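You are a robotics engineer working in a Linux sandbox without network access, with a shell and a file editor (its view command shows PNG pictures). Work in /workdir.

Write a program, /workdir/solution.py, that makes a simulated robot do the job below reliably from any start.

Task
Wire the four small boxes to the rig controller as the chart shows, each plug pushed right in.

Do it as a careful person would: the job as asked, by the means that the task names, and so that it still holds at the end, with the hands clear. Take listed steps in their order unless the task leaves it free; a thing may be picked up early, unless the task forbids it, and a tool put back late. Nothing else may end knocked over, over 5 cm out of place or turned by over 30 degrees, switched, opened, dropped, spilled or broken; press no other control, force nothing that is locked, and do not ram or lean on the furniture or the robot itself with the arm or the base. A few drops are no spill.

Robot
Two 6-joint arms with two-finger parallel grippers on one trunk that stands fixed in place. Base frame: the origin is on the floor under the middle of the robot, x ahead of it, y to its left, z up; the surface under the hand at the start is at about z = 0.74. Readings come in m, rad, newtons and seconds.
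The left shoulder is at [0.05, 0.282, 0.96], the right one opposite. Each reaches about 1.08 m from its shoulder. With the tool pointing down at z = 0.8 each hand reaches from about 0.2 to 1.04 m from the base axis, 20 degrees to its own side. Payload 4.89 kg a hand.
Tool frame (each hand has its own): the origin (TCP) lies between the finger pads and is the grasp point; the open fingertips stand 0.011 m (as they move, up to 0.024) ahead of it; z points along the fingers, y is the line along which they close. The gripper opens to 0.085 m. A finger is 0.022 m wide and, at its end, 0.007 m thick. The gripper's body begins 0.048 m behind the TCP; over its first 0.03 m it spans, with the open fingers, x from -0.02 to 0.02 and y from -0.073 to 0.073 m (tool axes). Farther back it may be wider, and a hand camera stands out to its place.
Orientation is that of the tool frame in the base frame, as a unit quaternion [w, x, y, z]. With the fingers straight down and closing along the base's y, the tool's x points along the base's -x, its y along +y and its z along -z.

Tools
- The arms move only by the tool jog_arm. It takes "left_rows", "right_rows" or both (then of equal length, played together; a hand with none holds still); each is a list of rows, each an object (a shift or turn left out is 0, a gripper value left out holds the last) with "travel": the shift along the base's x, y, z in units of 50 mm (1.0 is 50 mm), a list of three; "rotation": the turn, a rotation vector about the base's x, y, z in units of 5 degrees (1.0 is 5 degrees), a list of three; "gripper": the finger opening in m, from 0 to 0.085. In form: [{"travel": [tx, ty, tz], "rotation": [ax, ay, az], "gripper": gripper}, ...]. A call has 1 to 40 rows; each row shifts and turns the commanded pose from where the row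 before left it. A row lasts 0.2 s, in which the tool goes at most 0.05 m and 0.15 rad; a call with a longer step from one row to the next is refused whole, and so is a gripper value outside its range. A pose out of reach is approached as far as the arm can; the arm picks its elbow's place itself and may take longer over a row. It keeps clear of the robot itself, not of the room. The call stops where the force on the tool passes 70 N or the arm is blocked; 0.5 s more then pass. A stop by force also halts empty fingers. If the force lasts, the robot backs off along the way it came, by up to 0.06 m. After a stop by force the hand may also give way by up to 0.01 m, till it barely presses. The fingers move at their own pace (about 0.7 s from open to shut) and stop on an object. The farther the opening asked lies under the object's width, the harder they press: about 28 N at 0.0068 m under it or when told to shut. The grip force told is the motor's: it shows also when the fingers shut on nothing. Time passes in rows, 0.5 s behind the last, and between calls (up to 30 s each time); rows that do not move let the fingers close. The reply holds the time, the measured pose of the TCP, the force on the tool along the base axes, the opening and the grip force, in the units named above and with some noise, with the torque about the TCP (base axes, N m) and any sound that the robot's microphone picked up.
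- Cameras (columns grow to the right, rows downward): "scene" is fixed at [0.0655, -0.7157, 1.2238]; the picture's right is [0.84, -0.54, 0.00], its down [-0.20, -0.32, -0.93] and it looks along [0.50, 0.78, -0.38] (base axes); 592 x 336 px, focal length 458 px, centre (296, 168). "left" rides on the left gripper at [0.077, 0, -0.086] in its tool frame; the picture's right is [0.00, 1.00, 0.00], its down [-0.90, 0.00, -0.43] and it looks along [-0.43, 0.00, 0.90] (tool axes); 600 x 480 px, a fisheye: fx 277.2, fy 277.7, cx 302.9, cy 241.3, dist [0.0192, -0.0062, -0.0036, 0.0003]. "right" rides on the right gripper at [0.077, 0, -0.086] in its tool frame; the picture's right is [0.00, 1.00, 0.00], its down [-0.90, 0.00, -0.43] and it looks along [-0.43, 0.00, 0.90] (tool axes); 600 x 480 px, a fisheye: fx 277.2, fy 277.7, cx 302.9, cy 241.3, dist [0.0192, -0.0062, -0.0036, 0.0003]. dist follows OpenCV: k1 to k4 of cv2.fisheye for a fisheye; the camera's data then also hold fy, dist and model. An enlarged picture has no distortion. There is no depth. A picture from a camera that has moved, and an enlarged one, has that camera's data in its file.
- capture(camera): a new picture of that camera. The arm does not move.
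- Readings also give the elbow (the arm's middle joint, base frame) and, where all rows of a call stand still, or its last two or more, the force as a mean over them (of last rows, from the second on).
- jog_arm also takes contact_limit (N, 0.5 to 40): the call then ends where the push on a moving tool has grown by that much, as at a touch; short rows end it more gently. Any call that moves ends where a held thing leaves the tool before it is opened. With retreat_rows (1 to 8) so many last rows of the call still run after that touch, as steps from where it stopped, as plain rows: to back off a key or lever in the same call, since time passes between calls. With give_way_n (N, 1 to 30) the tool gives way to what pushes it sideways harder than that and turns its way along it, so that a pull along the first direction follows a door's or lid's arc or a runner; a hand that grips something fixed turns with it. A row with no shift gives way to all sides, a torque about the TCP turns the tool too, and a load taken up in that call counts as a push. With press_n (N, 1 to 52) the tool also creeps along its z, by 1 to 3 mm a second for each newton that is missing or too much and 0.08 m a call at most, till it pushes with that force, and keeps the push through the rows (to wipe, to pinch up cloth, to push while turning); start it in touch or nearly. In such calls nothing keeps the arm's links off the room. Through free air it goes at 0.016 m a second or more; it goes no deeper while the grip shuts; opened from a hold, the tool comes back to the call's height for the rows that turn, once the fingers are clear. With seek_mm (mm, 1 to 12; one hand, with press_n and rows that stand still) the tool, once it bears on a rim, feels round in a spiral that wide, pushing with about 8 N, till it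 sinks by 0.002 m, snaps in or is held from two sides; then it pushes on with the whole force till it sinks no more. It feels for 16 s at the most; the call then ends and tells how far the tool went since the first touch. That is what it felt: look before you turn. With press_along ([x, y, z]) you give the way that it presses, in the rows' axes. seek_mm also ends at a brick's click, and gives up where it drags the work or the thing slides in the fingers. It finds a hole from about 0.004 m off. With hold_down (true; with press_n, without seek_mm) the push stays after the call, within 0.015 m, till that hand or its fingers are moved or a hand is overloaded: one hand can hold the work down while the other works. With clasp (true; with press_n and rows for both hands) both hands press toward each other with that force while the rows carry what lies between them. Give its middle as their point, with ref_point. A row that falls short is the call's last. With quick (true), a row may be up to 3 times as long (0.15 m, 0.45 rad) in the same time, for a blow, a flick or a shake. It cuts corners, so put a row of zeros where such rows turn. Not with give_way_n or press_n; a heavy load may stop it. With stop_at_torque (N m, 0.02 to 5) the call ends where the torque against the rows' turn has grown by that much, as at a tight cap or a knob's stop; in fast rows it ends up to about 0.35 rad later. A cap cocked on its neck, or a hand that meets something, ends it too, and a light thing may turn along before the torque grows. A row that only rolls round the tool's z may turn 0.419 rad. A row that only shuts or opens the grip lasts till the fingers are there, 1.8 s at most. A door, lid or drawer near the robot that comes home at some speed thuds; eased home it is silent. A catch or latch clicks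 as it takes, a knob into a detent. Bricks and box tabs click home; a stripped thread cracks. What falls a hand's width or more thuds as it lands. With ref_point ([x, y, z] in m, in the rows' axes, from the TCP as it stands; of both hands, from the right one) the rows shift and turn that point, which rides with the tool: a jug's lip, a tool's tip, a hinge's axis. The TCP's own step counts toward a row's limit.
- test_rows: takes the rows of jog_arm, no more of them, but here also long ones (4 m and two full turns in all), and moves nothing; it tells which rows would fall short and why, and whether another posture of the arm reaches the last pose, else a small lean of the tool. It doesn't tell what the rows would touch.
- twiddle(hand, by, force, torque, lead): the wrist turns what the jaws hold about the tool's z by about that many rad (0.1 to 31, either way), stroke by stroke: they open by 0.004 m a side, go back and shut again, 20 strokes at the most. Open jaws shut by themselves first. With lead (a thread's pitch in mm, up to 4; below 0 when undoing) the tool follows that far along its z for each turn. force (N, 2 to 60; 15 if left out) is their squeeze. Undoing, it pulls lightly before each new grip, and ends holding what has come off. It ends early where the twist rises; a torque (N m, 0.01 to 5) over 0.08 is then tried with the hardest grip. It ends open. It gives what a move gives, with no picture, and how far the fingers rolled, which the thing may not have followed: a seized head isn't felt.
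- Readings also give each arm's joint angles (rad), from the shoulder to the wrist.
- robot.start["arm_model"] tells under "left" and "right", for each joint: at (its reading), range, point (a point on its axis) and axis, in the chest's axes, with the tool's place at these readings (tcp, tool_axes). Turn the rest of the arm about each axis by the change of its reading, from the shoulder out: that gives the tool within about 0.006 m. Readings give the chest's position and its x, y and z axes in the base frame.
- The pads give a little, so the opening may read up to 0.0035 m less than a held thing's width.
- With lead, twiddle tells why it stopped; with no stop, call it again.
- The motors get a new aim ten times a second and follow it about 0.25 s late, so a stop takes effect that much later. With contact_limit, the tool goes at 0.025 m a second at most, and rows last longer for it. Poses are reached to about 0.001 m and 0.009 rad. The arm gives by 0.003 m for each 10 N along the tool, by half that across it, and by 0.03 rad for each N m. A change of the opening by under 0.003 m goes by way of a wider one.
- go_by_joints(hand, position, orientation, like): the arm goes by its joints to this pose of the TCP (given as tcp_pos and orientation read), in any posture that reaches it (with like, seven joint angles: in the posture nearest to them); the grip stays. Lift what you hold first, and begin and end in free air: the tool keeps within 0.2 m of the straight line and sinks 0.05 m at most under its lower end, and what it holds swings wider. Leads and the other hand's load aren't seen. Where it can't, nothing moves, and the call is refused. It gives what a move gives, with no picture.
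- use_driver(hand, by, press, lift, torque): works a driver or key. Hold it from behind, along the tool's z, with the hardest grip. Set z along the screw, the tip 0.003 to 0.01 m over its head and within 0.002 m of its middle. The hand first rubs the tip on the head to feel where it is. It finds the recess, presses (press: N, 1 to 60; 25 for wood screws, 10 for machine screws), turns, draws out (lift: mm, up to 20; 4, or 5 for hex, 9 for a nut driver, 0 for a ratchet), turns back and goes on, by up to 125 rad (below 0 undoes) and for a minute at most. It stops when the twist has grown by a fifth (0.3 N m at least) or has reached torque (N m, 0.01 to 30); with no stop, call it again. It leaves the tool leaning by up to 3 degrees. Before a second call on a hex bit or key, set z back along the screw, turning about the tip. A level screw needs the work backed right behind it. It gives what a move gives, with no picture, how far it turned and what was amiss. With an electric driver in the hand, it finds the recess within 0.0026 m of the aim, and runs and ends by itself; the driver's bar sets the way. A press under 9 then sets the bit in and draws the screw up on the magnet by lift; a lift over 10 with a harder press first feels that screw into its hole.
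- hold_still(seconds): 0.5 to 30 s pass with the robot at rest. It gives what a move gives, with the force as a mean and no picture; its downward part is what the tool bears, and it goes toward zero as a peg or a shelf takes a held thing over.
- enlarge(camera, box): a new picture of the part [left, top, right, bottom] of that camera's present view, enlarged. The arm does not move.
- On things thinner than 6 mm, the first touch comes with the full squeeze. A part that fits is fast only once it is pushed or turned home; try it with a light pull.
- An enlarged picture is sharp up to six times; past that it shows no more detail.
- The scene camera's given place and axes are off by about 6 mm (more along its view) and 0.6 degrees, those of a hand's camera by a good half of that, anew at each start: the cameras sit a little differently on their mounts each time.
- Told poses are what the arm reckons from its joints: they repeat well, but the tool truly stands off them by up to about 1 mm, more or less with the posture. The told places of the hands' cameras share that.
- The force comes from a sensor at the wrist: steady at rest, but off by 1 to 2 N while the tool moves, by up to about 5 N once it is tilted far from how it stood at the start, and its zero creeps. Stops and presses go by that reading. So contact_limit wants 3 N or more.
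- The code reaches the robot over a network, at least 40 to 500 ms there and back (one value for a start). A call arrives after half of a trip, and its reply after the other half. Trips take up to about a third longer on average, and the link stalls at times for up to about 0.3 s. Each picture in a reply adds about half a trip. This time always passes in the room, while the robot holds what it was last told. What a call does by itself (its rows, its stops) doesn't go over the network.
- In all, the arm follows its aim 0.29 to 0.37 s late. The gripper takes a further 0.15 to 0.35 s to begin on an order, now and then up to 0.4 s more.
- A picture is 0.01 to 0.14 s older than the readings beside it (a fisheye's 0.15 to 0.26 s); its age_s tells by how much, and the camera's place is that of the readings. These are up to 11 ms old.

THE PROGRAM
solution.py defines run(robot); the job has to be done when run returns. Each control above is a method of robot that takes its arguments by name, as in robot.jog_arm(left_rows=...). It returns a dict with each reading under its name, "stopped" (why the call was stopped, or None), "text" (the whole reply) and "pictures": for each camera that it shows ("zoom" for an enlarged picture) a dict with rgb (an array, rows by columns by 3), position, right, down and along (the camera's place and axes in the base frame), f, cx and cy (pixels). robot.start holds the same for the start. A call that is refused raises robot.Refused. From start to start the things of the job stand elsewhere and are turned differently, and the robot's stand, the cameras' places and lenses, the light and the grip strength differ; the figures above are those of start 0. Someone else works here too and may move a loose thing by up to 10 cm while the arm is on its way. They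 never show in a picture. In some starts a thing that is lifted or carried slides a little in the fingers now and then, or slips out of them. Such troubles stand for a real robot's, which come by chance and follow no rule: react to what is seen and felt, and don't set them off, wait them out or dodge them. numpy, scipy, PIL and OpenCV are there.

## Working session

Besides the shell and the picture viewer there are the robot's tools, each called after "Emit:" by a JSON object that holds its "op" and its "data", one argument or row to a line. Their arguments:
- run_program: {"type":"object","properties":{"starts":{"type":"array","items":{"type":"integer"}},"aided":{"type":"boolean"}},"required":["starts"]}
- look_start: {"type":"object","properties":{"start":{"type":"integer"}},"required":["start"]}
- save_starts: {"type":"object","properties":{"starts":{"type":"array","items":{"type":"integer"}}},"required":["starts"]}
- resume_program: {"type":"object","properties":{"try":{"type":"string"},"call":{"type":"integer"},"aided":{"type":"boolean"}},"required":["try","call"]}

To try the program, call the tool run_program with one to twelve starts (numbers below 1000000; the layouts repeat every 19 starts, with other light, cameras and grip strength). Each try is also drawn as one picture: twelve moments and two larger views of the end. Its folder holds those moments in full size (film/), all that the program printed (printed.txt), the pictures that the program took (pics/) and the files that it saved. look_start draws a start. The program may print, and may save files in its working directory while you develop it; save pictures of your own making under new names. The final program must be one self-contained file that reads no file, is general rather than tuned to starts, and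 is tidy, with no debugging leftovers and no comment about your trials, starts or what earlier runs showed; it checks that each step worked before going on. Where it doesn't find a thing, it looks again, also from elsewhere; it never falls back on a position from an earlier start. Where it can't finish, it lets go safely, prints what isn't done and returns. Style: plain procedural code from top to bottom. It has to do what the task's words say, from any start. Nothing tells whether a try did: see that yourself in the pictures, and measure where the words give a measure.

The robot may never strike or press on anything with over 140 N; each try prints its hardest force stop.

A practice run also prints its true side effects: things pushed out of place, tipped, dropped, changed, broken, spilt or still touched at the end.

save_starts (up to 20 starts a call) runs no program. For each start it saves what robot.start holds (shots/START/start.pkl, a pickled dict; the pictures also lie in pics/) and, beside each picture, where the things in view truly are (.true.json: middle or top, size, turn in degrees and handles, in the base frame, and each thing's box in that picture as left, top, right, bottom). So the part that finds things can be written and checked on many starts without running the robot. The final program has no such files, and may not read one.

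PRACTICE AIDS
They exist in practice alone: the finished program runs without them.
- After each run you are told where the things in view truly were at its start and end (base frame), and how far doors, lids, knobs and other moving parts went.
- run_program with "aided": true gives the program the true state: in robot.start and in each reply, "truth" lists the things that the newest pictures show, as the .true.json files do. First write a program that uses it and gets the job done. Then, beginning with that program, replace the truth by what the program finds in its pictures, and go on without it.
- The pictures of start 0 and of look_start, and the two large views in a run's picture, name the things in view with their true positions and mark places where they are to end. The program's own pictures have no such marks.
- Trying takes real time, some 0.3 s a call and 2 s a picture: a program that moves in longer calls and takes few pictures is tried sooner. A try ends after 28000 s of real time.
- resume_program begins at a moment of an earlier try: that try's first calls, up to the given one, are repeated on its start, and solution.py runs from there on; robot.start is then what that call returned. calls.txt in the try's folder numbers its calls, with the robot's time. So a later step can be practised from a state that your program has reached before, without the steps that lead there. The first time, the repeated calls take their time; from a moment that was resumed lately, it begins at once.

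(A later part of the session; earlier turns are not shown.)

Emit:
{"op": "run_program", "data": {
  "starts": [1032,1051,1070,1027,1046,1038,1057,1041,1060,1035,1042,1043],
  "aided": true
}}

```text
start 1032: the program ran to its end; ended at 590 s after 318 calls; force stops 0; side effects: none; picture: runs/020_start1032/film.png
truly, at the start (base frame, m): blue lead middle [0.299, 0.297, 0.743]; blue plug middle [0.396, 0.36, 0.747], turned -78.0 degrees; blue plug middle [0.414, 0.278, 0.747], turned -78.0 degrees; white lead middle [0.325, 0.18, 0.743]; white plug middle [0.43, 0.163, 0.746], turned -123.0 degrees; white plug middle [0.385, 0.092, 0.746], turned -123.0 degrees; green lead middle [0.262, -0.046, 0.743]; green plug middle [0.367, -0.066, 0.747], turned -78.0 degrees; green plug middle [0.35, 0.016, 0.747], turned -78.0 degrees; orange lead middle [0.299, -0.182, 0.743]; orange plug middle [0.4, -0.216, 0.746], turned -85.0 degrees; orange plug middle [0.393, -0.132, 0.746], turned -85.0 degrees; wiring chart middle [0.767, 0.108, 0.873], turned -93.0 degrees; diffuser ring middle [0.398, -0.35, 0.746], turned -90.0 degrees; door lever middle [0.922, 0.611, 1.021], turned to -0.0 degrees (shut 0.0, open 40.0)
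truly, at the end (base frame, m): blue lead middle [0.37, 0.222, 0.764]; blue plug middle [0.467, 0.32, 0.78], turned -90.0 degrees; blue plug middle [0.467, 0.125, 0.78], turned -90.0 degrees; white lead middle [0.366, 0.164, 0.761]; white plug middle [0.456, 0.243, 0.78], turned -90.0 degrees; white plug middle [0.456, 0.085, 0.78], turned -90.0 degrees; green lead middle [0.366, -0.034, 0.763]; green plug middle [0.459, -0.113, 0.78], turned -90.0 degrees; green plug middle [0.459, 0.045, 0.78], turned -90.0 degrees; orange lead middle [0.365, -0.112, 0.761]; orange plug middle [0.457, -0.19, 0.78], turned -90.0 degrees; orange plug middle [0.457, -0.035, 0.78], turned -91.0 degrees; sensor barrel middle [0.398, -0.43, 0.761], turned -90.0 degrees; red light board middle [0.292, -0.448, 0.76], turned -90.0 degrees; sensor leaflet middle [0.617, -0.55, 0.873], turned -90.0 degrees; diffuser ring middle [0.398, -0.35, 0.746], turned -90.0 degrees
truly, parts that move: door lever turns from 0 (shut) to 40 (open) degrees: -0 at the start, -0 to -0 on the way, -0 at the end
Done: all eight plugs are right in.

start 1051: the program ran to its end; ended at 592 s after 336 calls; force stops 0; side effects: none; picture: runs/020_start1051/film.png
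truly, at the start (base frame, m): blue lead middle [0.299, 0.297, 0.743]; blue plug middle [0.396, 0.36, 0.747], turned -78.0 degrees; blue plug middle [0.414, 0.278, 0.747], turned -78.0 degrees; white lead middle [0.325, 0.18, 0.743]; white plug middle [0.43, 0.163, 0.746], turned -123.0 degrees; white plug middle [0.385, 0.092, 0.746], turned -123.0 degrees; green lead middle [0.262, -0.046, 0.743]; green plug middle [0.367, -0.066, 0.747], turned -78.0 degrees; green plug middle [0.35, 0.016, 0.747], turned -78.0 degrees; orange lead middle [0.299, -0.182, 0.743]; orange plug middle [0.4, -0.216, 0.746], turned -85.0 degrees; orange plug middle [0.393, -0.132, 0.746], turned -85.0 degrees; diffuser ring middle [0.398, -0.35, 0.746], turned -90.0 degrees; wiring chart middle [0.767, 0.108, 0.873], turned -93.0 degrees; sensor barrel middle [0.398, -0.43, 0.761], turned -90.0 degrees; green light board middle [0.292, -0.352, 0.76], turned -90.0 degrees
truly, at the end (base frame, m): blue lead middle [0.37, 0.222, 0.764]; blue plug middle [0.467, 0.32, 0.78], turned -90.0 degrees; blue plug middle [0.467, 0.125, 0.78], turned -90.0 degrees; white lead middle [0.366, 0.164, 0.761]; white plug middle [0.457, 0.243, 0.78], turned -90.0 degrees; white plug middle [0.456, 0.085, 0.78], turned -90.0 degrees; green lead middle [0.366, -0.034, 0.762]; green plug middle [0.459, -0.113, 0.78], turned -90.0 degrees; green plug middle [0.459, 0.045, 0.78], turned -90.0 degrees; orange lead middle [0.365, -0.113, 0.764]; orange plug middle [0.457, -0.19, 0.78], turned -90.0 degrees; orange plug middle [0.457, -0.035, 0.78], turned -90.0 degrees; sensor barrel middle [0.398, -0.43, 0.761], turned -90.0 degrees; red light board middle [0.292, -0.448, 0.76], turned -90.0 degrees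; sensor leaflet middle [0.617, -0.55, 0.873], turned -90.0 degrees; diffuser ring middle [0.398, -0.35, 0.746], turned -90.0 degrees
Done: all eight plugs are right in.

start 1070: the program ran to its end; ended at 684 s after 335 calls; force stops 0; side effects: none; picture: runs/020_start1070/film.png
truly, at the start (base frame, m): blue lead middle [0.299, 0.297, 0.743]; blue plug middle [0.396, 0.36, 0.747], turned -78.0 degrees; blue plug middle [0.414, 0.278, 0.747], turned -78.0 degrees; white lead middle [0.325, 0.18, 0.743]; white plug middle [0.43, 0.163, 0.746], turned -123.0 degrees; white plug middle [0.385, 0.092, 0.746], turned -123.0 degrees; green lead middle [0.262, -0.046, 0.743]; green plug middle [0.367, -0.066, 0.747], turned -78.0 degrees; green plug middle [0.35, 0.016, 0.747], turned -78.0 degrees; orange lead middle [0.299, -0.182, 0.743]; orange plug middle [0.4, -0.216, 0.746], turned -85.0 degrees; orange plug middle [0.393, -0.132, 0.746], turned -85.0 degrees; wiring chart middle [0.767, 0.108, 0.873], turned -93.0 degrees
truly, at the end (base frame, m): blue lead middle [0.37, 0.222, 0.765]; blue plug middle [0.467, 0.32, 0.78], turned -90.0 degrees; blue plug middle [0.467, 0.125, 0.78], turned -90.0 degrees; white lead middle [0.366, 0.164, 0.762]; white plug middle [0.456, 0.243, 0.78], turned -90.0 degrees; white plug middle [0.456, 0.085, 0.78], turned -90.0 degrees; green lead middle [0.366, -0.034, 0.764]; green plug middle [0.458, -0.113, 0.78], turned -90.0 degrees; green plug middle [0.458, 0.045, 0.78], turned -90.0 degrees; orange lead middle [0.364, -0.113, 0.767]; orange plug middle [0.457, -0.19, 0.781], turned -90.0 degrees; orange plug middle [0.456, -0.035, 0.781], turned -90.0 degrees; sensor barrel middle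 [0.398, -0.43, 0.761], turned -90.0 degrees; red light board middle [0.292, -0.448, 0.76], turned -90.0 degrees; sensor leaflet middle [0.617, -0.55, 0.873], turned -90.0 degrees; diffuser ring middle [0.398, -0.35, 0.746], turned -90.0 degrees
Done: all eight plugs are right in.

start 1027: the program ran to its end; ended at 720 s after 352 calls; force stops 0; side effects: none; picture: runs/020_start1027/film.png
truly, at the start (base frame, m): blue lead middle [0.339, 0.259, 0.743]; blue plug middle [0.454, 0.245, 0.747], turned -118.0 degrees; blue plug middle [0.415, 0.171, 0.747], turned -118.0 degrees; white lead middle [0.387, 0.142, 0.743]; white plug middle [0.491, 0.121, 0.746], turned -125.0 degrees; white plug middle [0.444, 0.052, 0.746], turned -125.0 degrees; green lead middle [0.422, -0.091, 0.744]; green plug middle [0.528, -0.084, 0.747], turned -62.0 degrees; green plug middle [0.492, -0.007, 0.747], turned -63.0 degrees; orange lead middle [0.37, -0.179, 0.743]; orange plug middle [0.461, -0.233, 0.746], turned -97.0 degrees; orange plug middle [0.472, -0.148, 0.747], turned -99.0 degrees; door lever middle [1.022, 0.561, 1.021], turned to -0.0 degrees (shut 0.0, open 40.0); diffuser ring middle [0.498, -0.4, 0.746], turned -90.0 degrees; green light board middle [0.392, -0.402, 0.76], turned -90.0 degrees; wiring chart middle [0.835, -0.031, 0.873], turned -82.0 degrees
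truly, at the end (base frame, m): blue lead middle [0.47, 0.172, 0.765]; blue plug middle [0.567, 0.27, 0.78], turned -90.0 degrees; blue plug middle [0.567, 0.075, 0.78], turned -90.0 degrees; white lead middle [0.466, 0.114, 0.762]; white plug middle [0.556, 0.193, 0.78], turned -90.0 degrees; white plug middle [0.557, 0.035, 0.78], turned -90.0 degrees; green lead middle [0.466, -0.084, 0.763]; green plug middle [0.558, -0.163, 0.78], turned -90.0 degrees; green plug middle [0.558, -0.005, 0.78], turned -90.0 degrees; orange lead middle [0.466, -0.163, 0.76]; orange plug middle [0.557, -0.24, 0.78], turned -90.0 degrees; orange plug middle [0.557, -0.085, 0.78], turned -90.0 degrees; blue light board middle [0.392, -0.45, 0.76], turned -90.0 degrees; green light board middle [0.392, -0.402, 0.76], turned -90.0 degrees; red light board middle [0.392, -0.498, 0.76], turned -90.0 degrees; sensor barrel middle [0.498, -0.48, 0.761], turned -90.0 degrees
truly, parts that move: door lever turns from 0 (shut) to 40 (open) degrees: -0 at the start, -0 to -0 on the way, -0 at the end
Done: all eight plugs are right in.

start 1046: the program ran to its end; ended at 1874 s after 1135 calls; force stops 0; side effects: none; picture: runs/020_start1046/film.png
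truly, at the start (base frame, m): blue lead middle [0.339, 0.259, 0.743]; blue plug middle [0.454, 0.245, 0.747], turned -118.0 degrees; blue plug middle [0.415, 0.171, 0.747], turned -118.0 degrees; white lead middle [0.387, 0.142, 0.743]; white plug middle [0.491, 0.121, 0.746], turned -125.0 degrees; white plug middle [0.444, 0.052, 0.746], turned -125.0 degrees; green lead middle [0.422, -0.091, 0.744]; green plug middle [0.528, -0.084, 0.747], turned -62.0 degrees; green plug middle [0.492, -0.007, 0.747], turned -63.0 degrees; orange lead middle [0.37, -0.179, 0.743]; orange plug middle [0.461, -0.233, 0.746], turned -97.0 degrees; orange plug middle [0.472, -0.148, 0.747], turned -99.0 degrees; diffuser ring middle [0.498, -0.4, 0.746], turned -90.0 degrees; wiring chart middle [0.835, -0.031, 0.873], turned -82.0 degrees; green light board middle [0.392, -0.402, 0.76], turned -90.0 degrees
truly, at the end (base frame, m): blue lead middle [0.47, 0.173, 0.765]; blue plug middle [0.567, 0.27, 0.78], turned -90.0 degrees; blue plug middle [0.567, 0.075, 0.78], turned -91.0 degrees; white lead middle [0.466, 0.114, 0.763]; white plug middle [0.556, 0.193, 0.781], turned -90.0 degrees; white plug middle [0.556, 0.035, 0.78], turned -90.0 degrees; green lead middle [0.45, -0.051, 0.759]; green plug middle [0.535, -0.098, 0.75], turned -95.0 degrees; green plug middle [0.559, -0.005, 0.78], turned -90.0 degrees; orange lead middle [0.466, -0.161, 0.761]; orange plug middle [0.556, -0.24, 0.781], turned -90.0 degrees; orange plug middle [0.557, -0.085, 0.78], turned -89.0 degrees; blue light board middle [0.392, -0.45, 0.76], turned -90.0 degrees; red light board middle [0.392, -0.498, 0.76], turned -90.0 degrees; green light board middle [0.392, -0.402, 0.76], turned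 -90.0 degrees; sensor barrel middle [0.498, -0.48, 0.761], turned -90.0 degrees
Not done: no plug is seen to be right in at GRIPPER

start 1038: the program ran to its end; ended at 651 s after 353 calls; force stops 0; side effects: none; picture: runs/020_start1038/film.png
truly, at the start (base frame, m): blue lead middle [0.297, 0.234, 0.742]; blue plug middle [0.399, 0.289, 0.747], turned -83.0 degrees; blue plug middle [0.41, 0.205, 0.748], turned -83.0 degrees; white lead middle [0.409, 0.208, 0.743]; white plug middle [0.506, 0.27, 0.746], turned -99.0 degrees; white plug middle [0.494, 0.187, 0.746], turned -99.0 degrees; green lead middle [0.397, 0.043, 0.743]; green plug middle [0.496, 0.0, 0.747], turned -90.0 degrees; green plug middle [0.496, 0.084, 0.747], turned -91.0 degrees; orange lead middle [0.359, -0.026, 0.744]; orange plug middle [0.465, -0.039, 0.746], turned -73.0 degrees; orange plug middle [0.441, 0.042, 0.747], turned -74.0 degrees; diffuser ring middle [0.498, -0.3, 0.746], turned -90.0 degrees; green light board middle [0.392, -0.302, 0.76], turned -90.0 degrees; wiring chart middle [0.809, 0.174, 0.873], turned -89.0 degrees
truly, at the end (base frame, m): blue lead middle [0.47, 0.273, 0.767]; blue plug middle [0.567, 0.37, 0.78], turned -90.0 degrees; blue plug middle [0.567, 0.175, 0.78], turned -90.0 degrees; white lead middle [0.47, 0.194, 0.765]; white plug middle [0.556, 0.293, 0.781], turned -90.0 degrees; white plug middle [0.556, 0.135, 0.781], turned -91.0 degrees; green lead middle [0.465, 0.016, 0.765]; green plug middle [0.558, -0.063, 0.78], turned -90.0 degrees; green plug middle [0.558, 0.095, 0.781], turned -90.0 degrees; orange lead middle [0.464, -0.062, 0.767]; orange plug middle [0.556, -0.14, 0.781], turned -90.0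 degrees; orange plug middle [0.556, 0.015, 0.781], turned -90.0 degrees; red light board middle [0.392, -0.398, 0.76], turned -90.0 degrees; camera module middle [0.383, -0.475, 0.751], turned -85.0 degrees; sensor barrel middle [0.498, -0.38, 0.761], turned -90.0 degrees; blue light board middle [0.392, -0.35, 0.76], turned -90.0 degrees
Done: all eight plugs are right in.

start 1057: the program ran to its end; ended at 754 s after 462 calls; force stops 0; side effects: none; picture: runs/020_start1057/film.png
truly, at the start (base frame, m): blue lead middle [0.297, 0.234, 0.742]; blue plug middle [0.399, 0.289, 0.747], turned -83.0 degrees; blue plug middle [0.41, 0.205, 0.748], turned -83.0 degrees; white lead middle [0.409, 0.208, 0.743]; white plug middle [0.506, 0.27, 0.746], turned -99.0 degrees; white plug middle [0.494, 0.187, 0.746], turned -99.0 degrees; green lead middle [0.397, 0.043, 0.743]; green plug middle [0.496, 0.0, 0.747], turned -90.0 degrees; green plug middle [0.496, 0.084, 0.747], turned -91.0 degrees; orange lead middle [0.359, -0.026, 0.744]; orange plug middle [0.465, -0.039, 0.746], turned -73.0 degrees; orange plug middle [0.441, 0.042, 0.747], turned -74.0 degrees; diffuser ring middle [0.498, -0.3, 0.746], turned -90.0 degrees; green light board middle [0.392, -0.302, 0.76], turned -90.0 degrees; sensor barrel middle [0.498, -0.38, 0.761], turned -90.0 degrees; wiring chart middle [0.809, 0.174, 0.873], turned -89.0 degrees
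truly, at the end (base frame, m): blue lead middle [0.471, 0.273, 0.764]; blue plug middle [0.567, 0.37, 0.78], turned -90.0 degrees; blue plug middle [0.567, 0.175, 0.78], turned -90.0 degrees; white lead middle [0.471, 0.193, 0.76]; white plug middle [0.556, 0.293, 0.779], turned -90.0 degrees; white plug middle [0.556, 0.135, 0.779], turned -90.0 degrees; green lead middle [0.466, 0.016, 0.763]; green plug middle [0.559, -0.063, 0.78], turned -90.0 degrees; green plug middle [0.558, 0.095, 0.78], turned -90.0 degrees; orange lead middle [0.465, -0.063, 0.764]; orange plug middle [0.557, -0.14, 0.78], turned -90.0 degrees; orange plug middle [0.557, 0.015, 0.78], turned -90.0 degrees; red light board middle [0.392, -0.398, 0.76], turned -90.0 degrees; camera module middle [0.383, -0.475, 0.751], turned -85.0 degrees; blue light board middle [0.392, -0.35, 0.76], turned -90.0 degrees; sensor barrel middle [0.498, -0.38, 0.761], turned -90.0 degrees
Done: all eight plugs are right in.

start 1041: the program ran to its end; ended at 782 s after 414 calls; force stops 0; side effects: none; picture: runs/020_start1041/film.png
truly, at the start (base frame, m): blue lead middle [0.304, 0.14, 0.744]; blue plug middle [0.412, 0.179, 0.747], turned -93.0 degrees; blue plug middle [0.412, 0.094, 0.747], turned -91.0 degrees; white lead middle [0.36, 0.198, 0.743]; white plug middle [0.465, 0.216, 0.746], turned -104.0 degrees; white plug middle [0.445, 0.134, 0.746], turned -103.0 degrees; green lead middle [0.363, -0.036, 0.743]; green plug middle [0.455, -0.092, 0.747], turned -98.0 degrees; green plug middle [0.468, -0.009, 0.747], turned -99.0 degrees; orange lead middle [0.262, -0.088, 0.743]; orange plug middle [0.347, -0.153, 0.746], turned -104.0 degrees; orange plug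 middle [0.367, -0.071, 0.747], turned -105.0 degrees; wiring chart middle [0.764, 0.004, 0.873], turned -96.0 degrees; diffuser ring middle [0.448, -0.4, 0.746], turned -90.0 degrees; sensor barrel middle [0.448, -0.48, 0.761], turned -90.0 degrees; green light board middle [0.342, -0.402, 0.76], turned -90.0 degrees
truly, at the end (base frame, m): blue lead middle [0.421, 0.172, 0.762]; blue plug middle [0.517, 0.27, 0.78], turned -90.0 degrees; blue plug middle [0.517, 0.075, 0.78], turned -90.0 degrees; white lead middle [0.415, 0.115, 0.764]; white plug middle [0.506, 0.193, 0.78], turned -90.0 degrees; white plug middle [0.506, 0.035, 0.781], turned -90.0 degrees; green lead middle [0.416, -0.084, 0.76]; green plug middle [0.509, -0.163, 0.78], turned -90.0 degrees; green plug middle [0.508, -0.005, 0.78], turned -90.0 degrees; orange lead middle [0.415, -0.163, 0.762]; orange plug middle [0.507, -0.24, 0.78], turned -90.0 degrees; orange plug middle [0.507, -0.085, 0.78], turned -90.0 degrees; sensor barrel middle [0.448, -0.48, 0.761], turned -90.0 degrees; blue light board middle [0.342, -0.45, 0.76], turned -90.0 degrees; green light board middle [0.342, -0.402, 0.76], turned -90.0 degrees; red light board middle [0.342, -0.498, 0.76], turned -90.0 degrees
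Done: all eight plugs are right in.

start 1060: the program ran to its end; ended at 735 s after 366 calls; force stops 0; side effects: none; picture: runs/020_start1060/film.png
truly, at the start (base frame, m): blue lead middle [0.304, 0.14, 0.744]; blue plug middle [0.412, 0.179, 0.747], turned -93.0 degrees; blue plug middle [0.412, 0.094, 0.747], turned -91.0 degrees; white lead middle [0.36, 0.198, 0.743]; white plug middle [0.465, 0.216, 0.746], turned -104.0 degrees; white plug middle [0.445, 0.134, 0.746], turned -103.0 degrees; green lead middle [0.363, -0.036, 0.743]; green plug middle [0.455, -0.092, 0.747], turned -98.0 degrees; green plug middle [0.468, -0.009, 0.747], turned -99.0 degrees; orange lead middle [0.262, -0.088, 0.743]; orange plug middle [0.347, -0.153, 0.746], turned -104.0 degrees; orange plug middle [0.367, -0.071, 0.747], turned -105.0 degrees; wiring chart middle [0.764, 0.004, 0.873], turned -96.0 degrees; diffuser ring middle [0.448, -0.4, 0.746], turned -90.0 degrees; green light board middle [0.342, -0.402, 0.76], turned -90.0 degrees; sensor barrel middle [0.448, -0.48, 0.761], turned -90.0 degrees
truly, at the end (base frame, m): blue lead middle [0.421, 0.173, 0.763]; blue plug middle [0.517, 0.27, 0.78], turned -90.0 degrees; blue plug middle [0.517, 0.075, 0.78], turned -90.0 degrees; white lead middle [0.415, 0.115, 0.765]; white plug middle [0.506, 0.193, 0.78], turned -90.0 degrees; white plug middle [0.506, 0.035, 0.781], turned -90.0 degrees; green lead middle [0.416, -0.084, 0.762]; green plug middle [0.509, -0.163, 0.78], turned -90.0 degrees; green plug middle [0.509, -0.005, 0.78], turned -90.0 degrees; orange lead middle [0.415, -0.163, 0.765]; orange plug middle [0.507, -0.24, 0.78], turned -90.0 degrees; orange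 plug middle [0.506, -0.085, 0.781], turned -90.0 degrees; sensor barrel middle [0.448, -0.48, 0.761], turned -90.0 degrees; green light board middle [0.342, -0.402, 0.76], turned -90.0 degrees; red light board middle [0.342, -0.498, 0.76], turned -90.0 degrees; diffuser ring middle [0.448, -0.4, 0.746], turned -90.0 degrees
Done: all eight plugs are right in.

start 1035: the program ran to its end; ended at 515 s after 301 calls; force stops 0; side effects: none; picture: runs/020_start1035/film.png
truly, at the start (base frame, m): blue lead middle [0.423, 0.249, 0.744]; blue plug middle [0.489, 0.345, 0.747], turned -55.0 degrees; blue plug middle [0.535, 0.273, 0.747], turned -56.0 degrees; white lead middle [0.474, 0.2, 0.743]; white plug middle [0.58, 0.215, 0.746], turned -106.0 degrees; white plug middle [0.557, 0.134, 0.746], turned -106.0 degrees; green lead middle [0.411, 0.067, 0.743]; green plug middle [0.478, -0.017, 0.747], turned -118.0 degrees; green plug middle [0.518, 0.057, 0.747], turned -118.0 degrees; orange lead middle [0.43, -0.097, 0.743]; orange plug middle [0.498, -0.179, 0.746], turned -117.0 degrees; orange plug middle [0.536, -0.104, 0.746], turned -117.0 degrees; diffuser ring middle [0.548, -0.35, 0.746], turned -90.0 degrees; green light board middle [0.443, -0.352, 0.76], turned -90.0 degrees; wiring chart middle [0.865, 0.17, 0.873], turned -92.0 degrees
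truly, at the end (base frame, m): blue lead middle [0.52, 0.222, 0.764]; blue plug middle [0.617, 0.32, 0.78], turned -90.0 degrees; blue plug middle [0.617, 0.125, 0.78], turned -90.0 degrees; white lead middle [0.516, 0.164, 0.761]; white plug middle [0.606, 0.243, 0.78], turned -90.0 degrees; white plug middle [0.606, 0.085, 0.78], turned -90.0 degrees; green lead middle [0.516, -0.033, 0.764]; green plug middle [0.609, -0.113, 0.78], turned -90.0 degrees; green plug middle [0.609, 0.045, 0.78], turned -90.0 degrees; orange lead middle [0.515, -0.113, 0.761]; orange plug middle [0.607, -0.19, 0.78], turned -90.0 degrees; orange plug middle [0.607, -0.035, 0.78], turned -89.0 degrees; red light board middle [0.443, -0.448, 0.76], turned -90.0 degrees; blue light board middle [0.443, -0.4, 0.76], turned -90.0 degrees; green light board middle [0.443, -0.352, 0.76], turned -90.0 degrees; camera module middle [0.433, -0.525, 0.751], turned -85.0 degrees
Done: all eight plugs are right in.

start 1042: the program ran to its end; ended at 576 s after 335 calls; force stops 0; side effects: none; picture: runs/020_start1042/film.png
truly, at the start (base frame, m): blue lead middle [0.237, 0.165, 0.741]; blue plug middle [0.34, 0.217, 0.747], turned -84.0 degrees; blue plug middle [0.349, 0.133, 0.748], turned -84.0 degrees; white lead middle [0.352, 0.147, 0.743]; white plug middle [0.454, 0.202, 0.746], turned -101.0 degrees; white plug middle [0.438, 0.12, 0.746], turned -101.0 degrees; green lead middle [0.377, -0.099, 0.743]; green plug middle [0.48, -0.129, 0.747], turned -83.0 degrees; green plug middle [0.47, -0.045, 0.747], turned -83.0 degrees; orange lead middle [0.253, -0.079, 0.742]; orange plug middle [0.359, -0.094, 0.747], turned -75.0 degrees; orange plug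 middle [0.337, -0.013, 0.746], turned -75.0 degrees; wiring chart middle [0.8, 0.019, 0.873], turned -86.0 degrees; diffuser ring middle [0.448, -0.35, 0.746], turned -90.0 degrees; sensor barrel middle [0.448, -0.43, 0.761], turned -90.0 degrees; green light board middle [0.342, -0.352, 0.76], turned -90.0 degrees
truly, at the end (base frame, m): blue lead middle [0.421, 0.222, 0.764]; blue plug middle [0.517, 0.32, 0.78], turned -90.0 degrees; blue plug middle [0.517, 0.125, 0.78], turned -90.0 degrees; white lead middle [0.42, 0.145, 0.762]; white plug middle [0.507, 0.243, 0.78], turned -90.0 degrees; white plug middle [0.506, 0.085, 0.78], turned -90.0 degrees; green lead middle [0.416, -0.034, 0.762]; green plug middle [0.509, -0.113, 0.78], turned -90.0 degrees; green plug middle [0.509, 0.045, 0.78], turned -90.0 degrees; orange lead middle [0.415, -0.112, 0.764]; orange plug middle [0.507, -0.19, 0.78], turned -90.0 degrees; orange plug middle [0.507, -0.035, 0.78], turned -90.0 degrees; sensor barrel middle [0.448, -0.43, 0.761], turned -90.0 degrees; red light board middle [0.342, -0.448, 0.76], turned -90.0 degrees; blue light board middle [0.342, -0.4, 0.76], turned -90.0 degrees; green light board middle [0.342, -0.352, 0.76], turned -90.0 degrees
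Done: all eight plugs are right in.

start 1043: the program ran to its end; ended at 538 s after 318 calls; force stops 0; side effects: none; picture: runs/020_start1043/film.png
truly, at the start (base frame, m): blue lead middle [0.341, 0.206, 0.743]; blue plug middle [0.416, 0.294, 0.747], turned -62.0 degrees; blue plug middle [0.456, 0.22, 0.747], turned -62.0 degrees; white lead middle [0.375, 0.09, 0.743]; white plug middle [0.477, 0.117, 0.746], turned -99.0 degrees; white plug middle [0.465, 0.034, 0.746], turned -99.0 degrees; green lead middle [0.308, 0.045, 0.744]; green plug middle [0.403, -0.006, 0.747], turned -95.0 degrees; green plug middle [0.411, 0.078, 0.747], turned -96.0 degrees; orange lead middle [0.249, -0.093, 0.742]; orange plug middle [0.338, -0.151, 0.746], turned -100.0 degrees; orange plug middle [0.352, -0.068, 0.746], turned -100.0 degrees; diffuser ring middle [0.448, -0.4, 0.746], turned -90.0 degrees; sensor barrel middle [0.448, -0.48, 0.761], turned -90.0 degrees; green light board middle [0.342, -0.402, 0.76], turned -90.0 degrees; wiring chart middle [0.807, 0.0, 0.873], turned -96.0 degrees
truly, at the end (base frame, m): blue lead middle [0.42, 0.173, 0.766]; blue plug middle [0.517, 0.27, 0.78], turned -90.0 degrees; blue plug middle [0.517, 0.075, 0.78], turned -90.0 degrees; white lead middle [0.416, 0.115, 0.764]; white plug middle [0.506, 0.193, 0.781], turned -90.0 degrees; white plug middle [0.506, 0.035, 0.78], turned -91.0 degrees; green lead middle [0.415, -0.084, 0.765]; green plug middle [0.508, -0.163, 0.78], turned -90.0 degrees; green plug middle [0.508, -0.005, 0.78], turned -90.0 degrees; orange lead middle [0.415, -0.163, 0.762]; orange plug middle [0.507, -0.24, 0.78], turned -90.0 degrees; orange plug middle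 [0.507, -0.085, 0.78], turned -90.0 degrees; sensor barrel middle [0.448, -0.48, 0.761], turned -90.0 degrees; green light board middle [0.342, -0.402, 0.76], turned -90.0 degrees; red light board middle [0.342, -0.498, 0.76], turned -90.0 degrees; diffuser ring middle [0.448, -0.4, 0.746], turned -90.0 degrees
Done: all eight plugs are right in.
```

```bash
cd /workdir; python summ.py runs/020_start1046 0 26 | sed -e 's/b\[in,in\] w\[in,in\] //; s/ b>w[-+]1//' | cut -c1-230; python - <<'EOF'
import cv2,numpy as np,glob
F=sorted(glob.glob('/workdir/runs/020_start1046/s*.jpg'))
T=[]
for f in F[:20]:
    im=cv2.imread(f)[:250,350:670]; cv2.putText(im,f[-7:-4],(3,240),0,0.7,(0,0,255),2); T.append(im)
cv2.imwrite('/workdir/v/m.jpg',np.vstack([np.hstack(T[i:i+5]) for i in range(0,20,5)]))
EOF
```

```text
0 b[(-130,235,-25),(-167,160,-30)] w[(-80,104,-35),(-128,34,-35)] g[(-84,-25,25),(-50,-103,25)] o[(-102,-165,-10),(-114,-249,-10)] b>w+1 w>b+1 g>o-1 o>g-1 c3.1 => g1@-126,-122 o16.1
1 b[(-130,235,-25),(-167,160,-30)] w[(-80,104,-35),(-128,34,-35)] g[(-116,-51,30),(-118,-123,25)] o[(-153,-197,-15),(-114,-249,-5)] g>o-1 o>g-1 c2.6 => b0@-174,267 touch(z25) o15.1
2 b[(-175,267,-15),(-169,160,-30)] w[(-82,104,-35),(-128,34,-35)] g[(-120,-53,30),(-118,-123,25)]L298 o[(-153,-197,-15),(-114,-249,-5)] g>o-1 o>g-1 c2.6 => w0@-62,196 o18.0
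3 b[(-175,267,-15),(-181,168,-20)] w[(-62,196,-5),(-126,34,-40)] g[(-120,-53,30),(-118,-123,25)]L297 o[(-153,-197,-15),(-114,-249,-5)] g>o-1 o>g-1 c1.2 => b0 o15.1 JOGF [-1.7, 0.2, 0.0] 0.0149 ['went: [0.0085, 0.0, 0.0014]', 'stop
4 b[in,(-187,148,-65)] w[(-62,196,-5),(-126,34,-40)] g[(-118,-51,30),(-118,-123,25)] o[(-153,-197,-15),(-114,-249,-5)] g>o-1 o>g-1 c1.2 => b1 o15.1 JOGF [-0.9, -0.6, 0.3] 0.0149 ['went: [0.0024, 0.0011, 0.0007]', 'stopped in row 3
5 b[in,in] w[(-62,196,-5),(-124,34,-40)] g[(-118,-51,30),(-118,-123,25)] o[(-153,-197,-15),(-114,-249,-5)] g>o-1 o>g-1 c1.2 => w1 o18.0 snap gap-0.25
6 b[in,in] w[(-60,186,35),in] g[(-120,-53,30),(-118,-123,25)]L298 o[(-153,-197,-15),(-114,-249,-5)] g>o-1 o>g-1 c1.2 => w0 o18.0 snap gap0.25
7 g[(-118,-51,30),(-118,-123,25)] o[(-153,-197,-15),(-114,-249,-5)] g>o-1 o>g-1 c1.2 => g0 o16.1 snap gap-0.75
8 g[in,(-58,-127,-5)] o[(-118,-155,-30),(-114,-249,-15)] g>o-1 o>g-1 c3.9 => g1@-76,-130 o16.1
9 g[in,(-78,-131,-15)] o[(-132,-135,-25),(-114,-247,-25)] g>o-1 o>g-1 c3.6 => g0@-98,-53 o16.1 JOGF [-0.1, 0.0, -0.4] 0.0161 ['heard: pop'] gap58.5(m0.0)
10 g[(-102,-53,-15),(-78,-129,-25)] o[(-126,-129,-15),(-114,-247,-25)] g>o-1 o>g-1 c0.6 => o1 o12.7 snap gap-0.0
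11 g[(-100,-53,5),(-76,-121,-5)] o[(-116,-133,15),in] g>o-1 o>g-1 c7.1 => o1@-97,-200 o13.2 JOGF [0.0, 0.3, -1.1] 0.0127 ['heard: pop'] gap58.5(m0.0)
12 g[(-100,-53,10),(-74,-121,0)] o[(-116,-135,20),(-100,-203,20)] g>o-1 o>g-1 c3.5 => o1 o13.2 snap gap0.25
13 g[(-100,-53,5),(-74,-121,-5)] o[(-116,-135,20),in] g>o-1 o>g-1 c7.6 => o1@-64,-276 o13.2 JOGF [0.2, -0.3, -0.8] 0.0127 ['heard: pop'] gap58.5(m0.0)
14 g[(-100,-53,10),(-74,-121,0)] o[(-116,-137,20),(-66,-277,-5)] g>o-1 o>g-1 c4.8 => o1 o13.2 snap gap-0.0
15 g[(-100,-53,10),(-74,-121,0)] o[(-114,-135,20),in] g>o-1 o>g-1 c7.9 => g0 o16.1 snap gap-0.5
16 g[in,(-42,-107,5)] o[(-84,-125,10),in] g>o-1 o>g-1 c11.5 => g0@-127,-44 o16.1 JOGF [-0.4, -0.8, -0.7] 0.0161 ['heard: pop'] gap58.5(m0.0)
17 g[(-130,-45,25),(-42,-107,0)] o[(-82,-125,20),in] g>o-1 o>g-1 c8.1 => g0 o16.1 snap gap-0.5
18 g[in,(-38,-105,5)] o[(-78,-123,15),in] g>o-1 o>g-1 c12.7 => g0@-82,-58 o16.1 JOGF [-0.5, -0.5, -1.0] 0.0161 ['heard: pop'] gap58.5(m0.0)
19 g[(-86,-59,5),(-38,-105,5)] o[(-78,-123,20),in] g>o-1 o>g-1 c9.4 => g0 o16.1 snap gap-0.75
20 g[in,(-34,-105,5)] o[(-76,-123,15),in] g>o-1 o>g-1 c14.1 => o1@-61,-253 o13.2 JOGF [-0.3, 0.1, -0.5] 0.0132 ['heard: pop'] gap58.5(m0.0)
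21 g[in,(-34,-105,5)] o[(-76,-123,15),(-64,-255,-5)] g>o-1 o>g-1 c11.1 => o1 o12.7 snap gap-0.0
22 g[in,(-32,-105,5)] o[(-74,-121,15),in] g>o-1 o>g-1 c12.4 => g0@-56,-57 o16.1 JOGF [-0.1, -0.7, -0.3] 0.0161 ['heard: pop'] gap58.5(m0.0)
23 g[(-58,-57,0),(-34,-103,5)] o[(-74,-121,10),in] g>o-1 o>g-1 c8.1 => g0 o16.1 snap gap-0.5
24 g[in,(-32,-103,5)] o[(-72,-121,15),in] g>o-1 o>g-1 c12.7 => g0@-77,-36 o16.1 JOGF [-0.3, -0.9, -0.5] 0.0161 ['heard: pop'] gap58.5(m0.0)
25 g[(-82,-37,10),(-32,-103,5)] o[(-72,-121,15),in] g>o-1 o>g-1 c9.0 => g0 o16.1 snap gap-1.0
26 g[in,(-32,-105,0)] o[(-72,-121,15),in] g>o-1 o>g-1 c14.3 => g0@-111,-35 o16.1 JOGF [-0.4, -1.0, -0.7] 0.0161 ['heard: pop'] gap58.5(m0.0)
```

View /workdir/v/m.jpg

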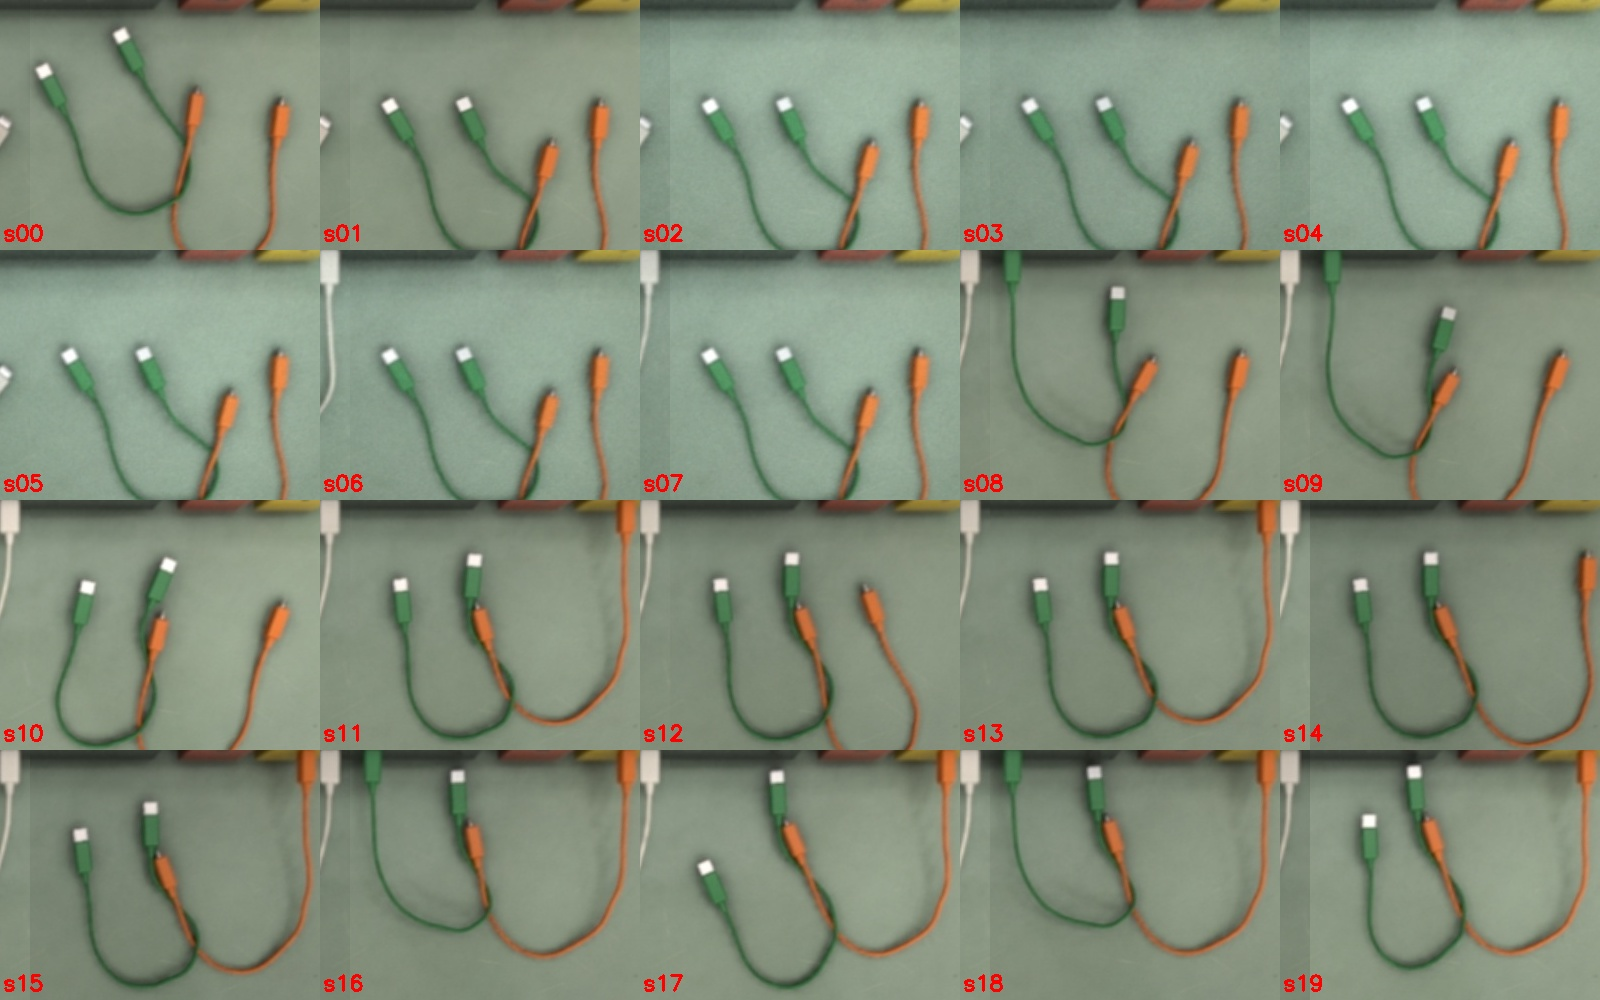

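```bash
cd /workdir && cat t_plan.py; for s in 1032 1051 1070 1027 1038 1057 1041 1060 1035 1042 1043; do echo -n "$s: "; python summ.py runs/020_start$s | grep -o "c[0-9.]* => [a-z][01]@\?\|pop\|TURN\|TIP\|RESEAT\|UNSEEN" | sed 's/ => /:/' | tr '\n' ' '; echo; done
```

```text
import os,pickle,time,sys
src=''.join(open(p).read() for p in ('p1.py','dbg.py','p2.py','p3.py','p4.py'))
ALL=pickle.load(open('all.pkl','rb'))
os.chdir('v'); exec(src); LOG=sys.stdout
def torig(pic,rig):
    M=turned(rig[3]); o=rig[:3]-[0,0,0.04]
    return dict(pic,position=(pic['position']-o)@M,axes=M.T@np.array([pic['right'],pic['down'],pic['along']]).T)
for s,E in ALL.items():
  for h in ('left','right'):
    t=time.time()
    rig=E[h]['rig']; tiles=[torig(p,rig) for p in E[h]['top']][::-1]
    maps=lead_maps(tiles); eye=tiles[0]['position']
    leads={c:l for c in LEADS if (l:=read_lead(maps,eye,c,set()))}
    draw(SimpleNamespace(reply={'t':f'start {s} ({s%19})'}),tiles,maps,leads)
    if len(leads)<4 or h=='right': continue
    under=read_crossings(maps,eye,leads); t1=time.time(); out=''
    ol=log; log=lambda *a,**k: costs.append(round(float(a[-1]),1)); costs=[]; hist=[]
    for n in range(14):
        if not plugging_moves(leads): break
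        ch=plugging_moves(leads)+[m for l in leads.values() for e in (0,1) for m in laying_moves(l,e,hist,rig)]
        st=best_move(leads,under,ch,hist); hist.append(st)
        leads,under,tr=after_move(leads,under,st)
        out+=f" {leads[st[0]].colour[0]}{st[1]}"+(f"@{st[2][0]:.2f},{st[2][1]:.2f}" if is_lying(st[2]) else '')+(f"({tr:.1f})" if tr>0.05 else '')
    log=ol
    print('   ==>',out,costs,round(t1-t,1),round(time.time()-t1,1))
1032: c2.0:g1@ c1.0:w1 c1.0:w0 c0.0:o1 c0.0:o0 c0.0:g1 c0.0:g0 c0.0:b1 c0.0:b0 
1051: c2.2:o0@ c1.1:w0@ c0.0:g1 c0.0:w1 c0.0:g0 c0.0:o0 c0.0:o1 c0.0:b1 c0.0:b0 c0.0:w0 
1070: c2.3:o0@ c1.1:w0@ c0.0:g1 c0.0:w1 c0.0:g0 c0.0:o0 c0.0:o1 c0.0:b1 c0.0:b0 c0.0:w0 
1027: c4.8:o0@ c1.6:b0@ c1.6:w1@ c0.5:g1 c0.5:b0 c0.6:w0 c0.4:o0 c0.3:g0 c0.3:o1 c0.3:b1 c0.0:w1 
1038: c5.8:g0@ c3.4:b1@ c2.2:o1 c2.0:g1 c2.2:o0 c1.9:g0 c1.7:b1@ c0.3:w1 c0.2:b0 c0.3:b1 c0.0:w0 
1057: c5.9:g0@ c2.7:b1@ c1.0:o1 c1.3:w0 c3.2:b0 c2.2:b1@ c0.5:g1 c0.7:o0 c0.4:g0 c0.4:w1 c0.0:b1 RESEAT RESEAT RESEAT 
1041: c2.4:g1@ c1.3:o0 c1.2:b0 c0.4:g1 c0.5:g0 c0.4:o1 c0.4:w1 c5.4:g0@ pop c2.7:w0 c3.3:w1@ pop c0.4:g0 c0.6:b1 c0.0:w1 
1060: c2.3:g1@ c1.2:o0 c1.1:b0 c0.5:g1 c0.4:w1 c2.6:w0 c3.4:w1@ pop c0.6:g0 c0.5:o1 c0.5:b1 c0.0:w1 
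1035: c0.0:o1 c0.0:o0 c0.0:g1 c0.0:g0 c0.0:w1 c0.0:b1 c0.3:b0 c0.0:w0 
1042: c2.6:b1@ c1.3:o1@ c0.4:g1 c0.4:g0 c0.0:o0 c0.0:o1 c0.0:w1 c0.0:w0 c0.0:b1 c0.0:b0 
1043: c1.7:w0@ c0.4:o0 c0.3:o1 c0.3:b0 c0.4:w1 c0.2:g0 c0.4:b1 c0.6:w0 c0.3:g1 
```

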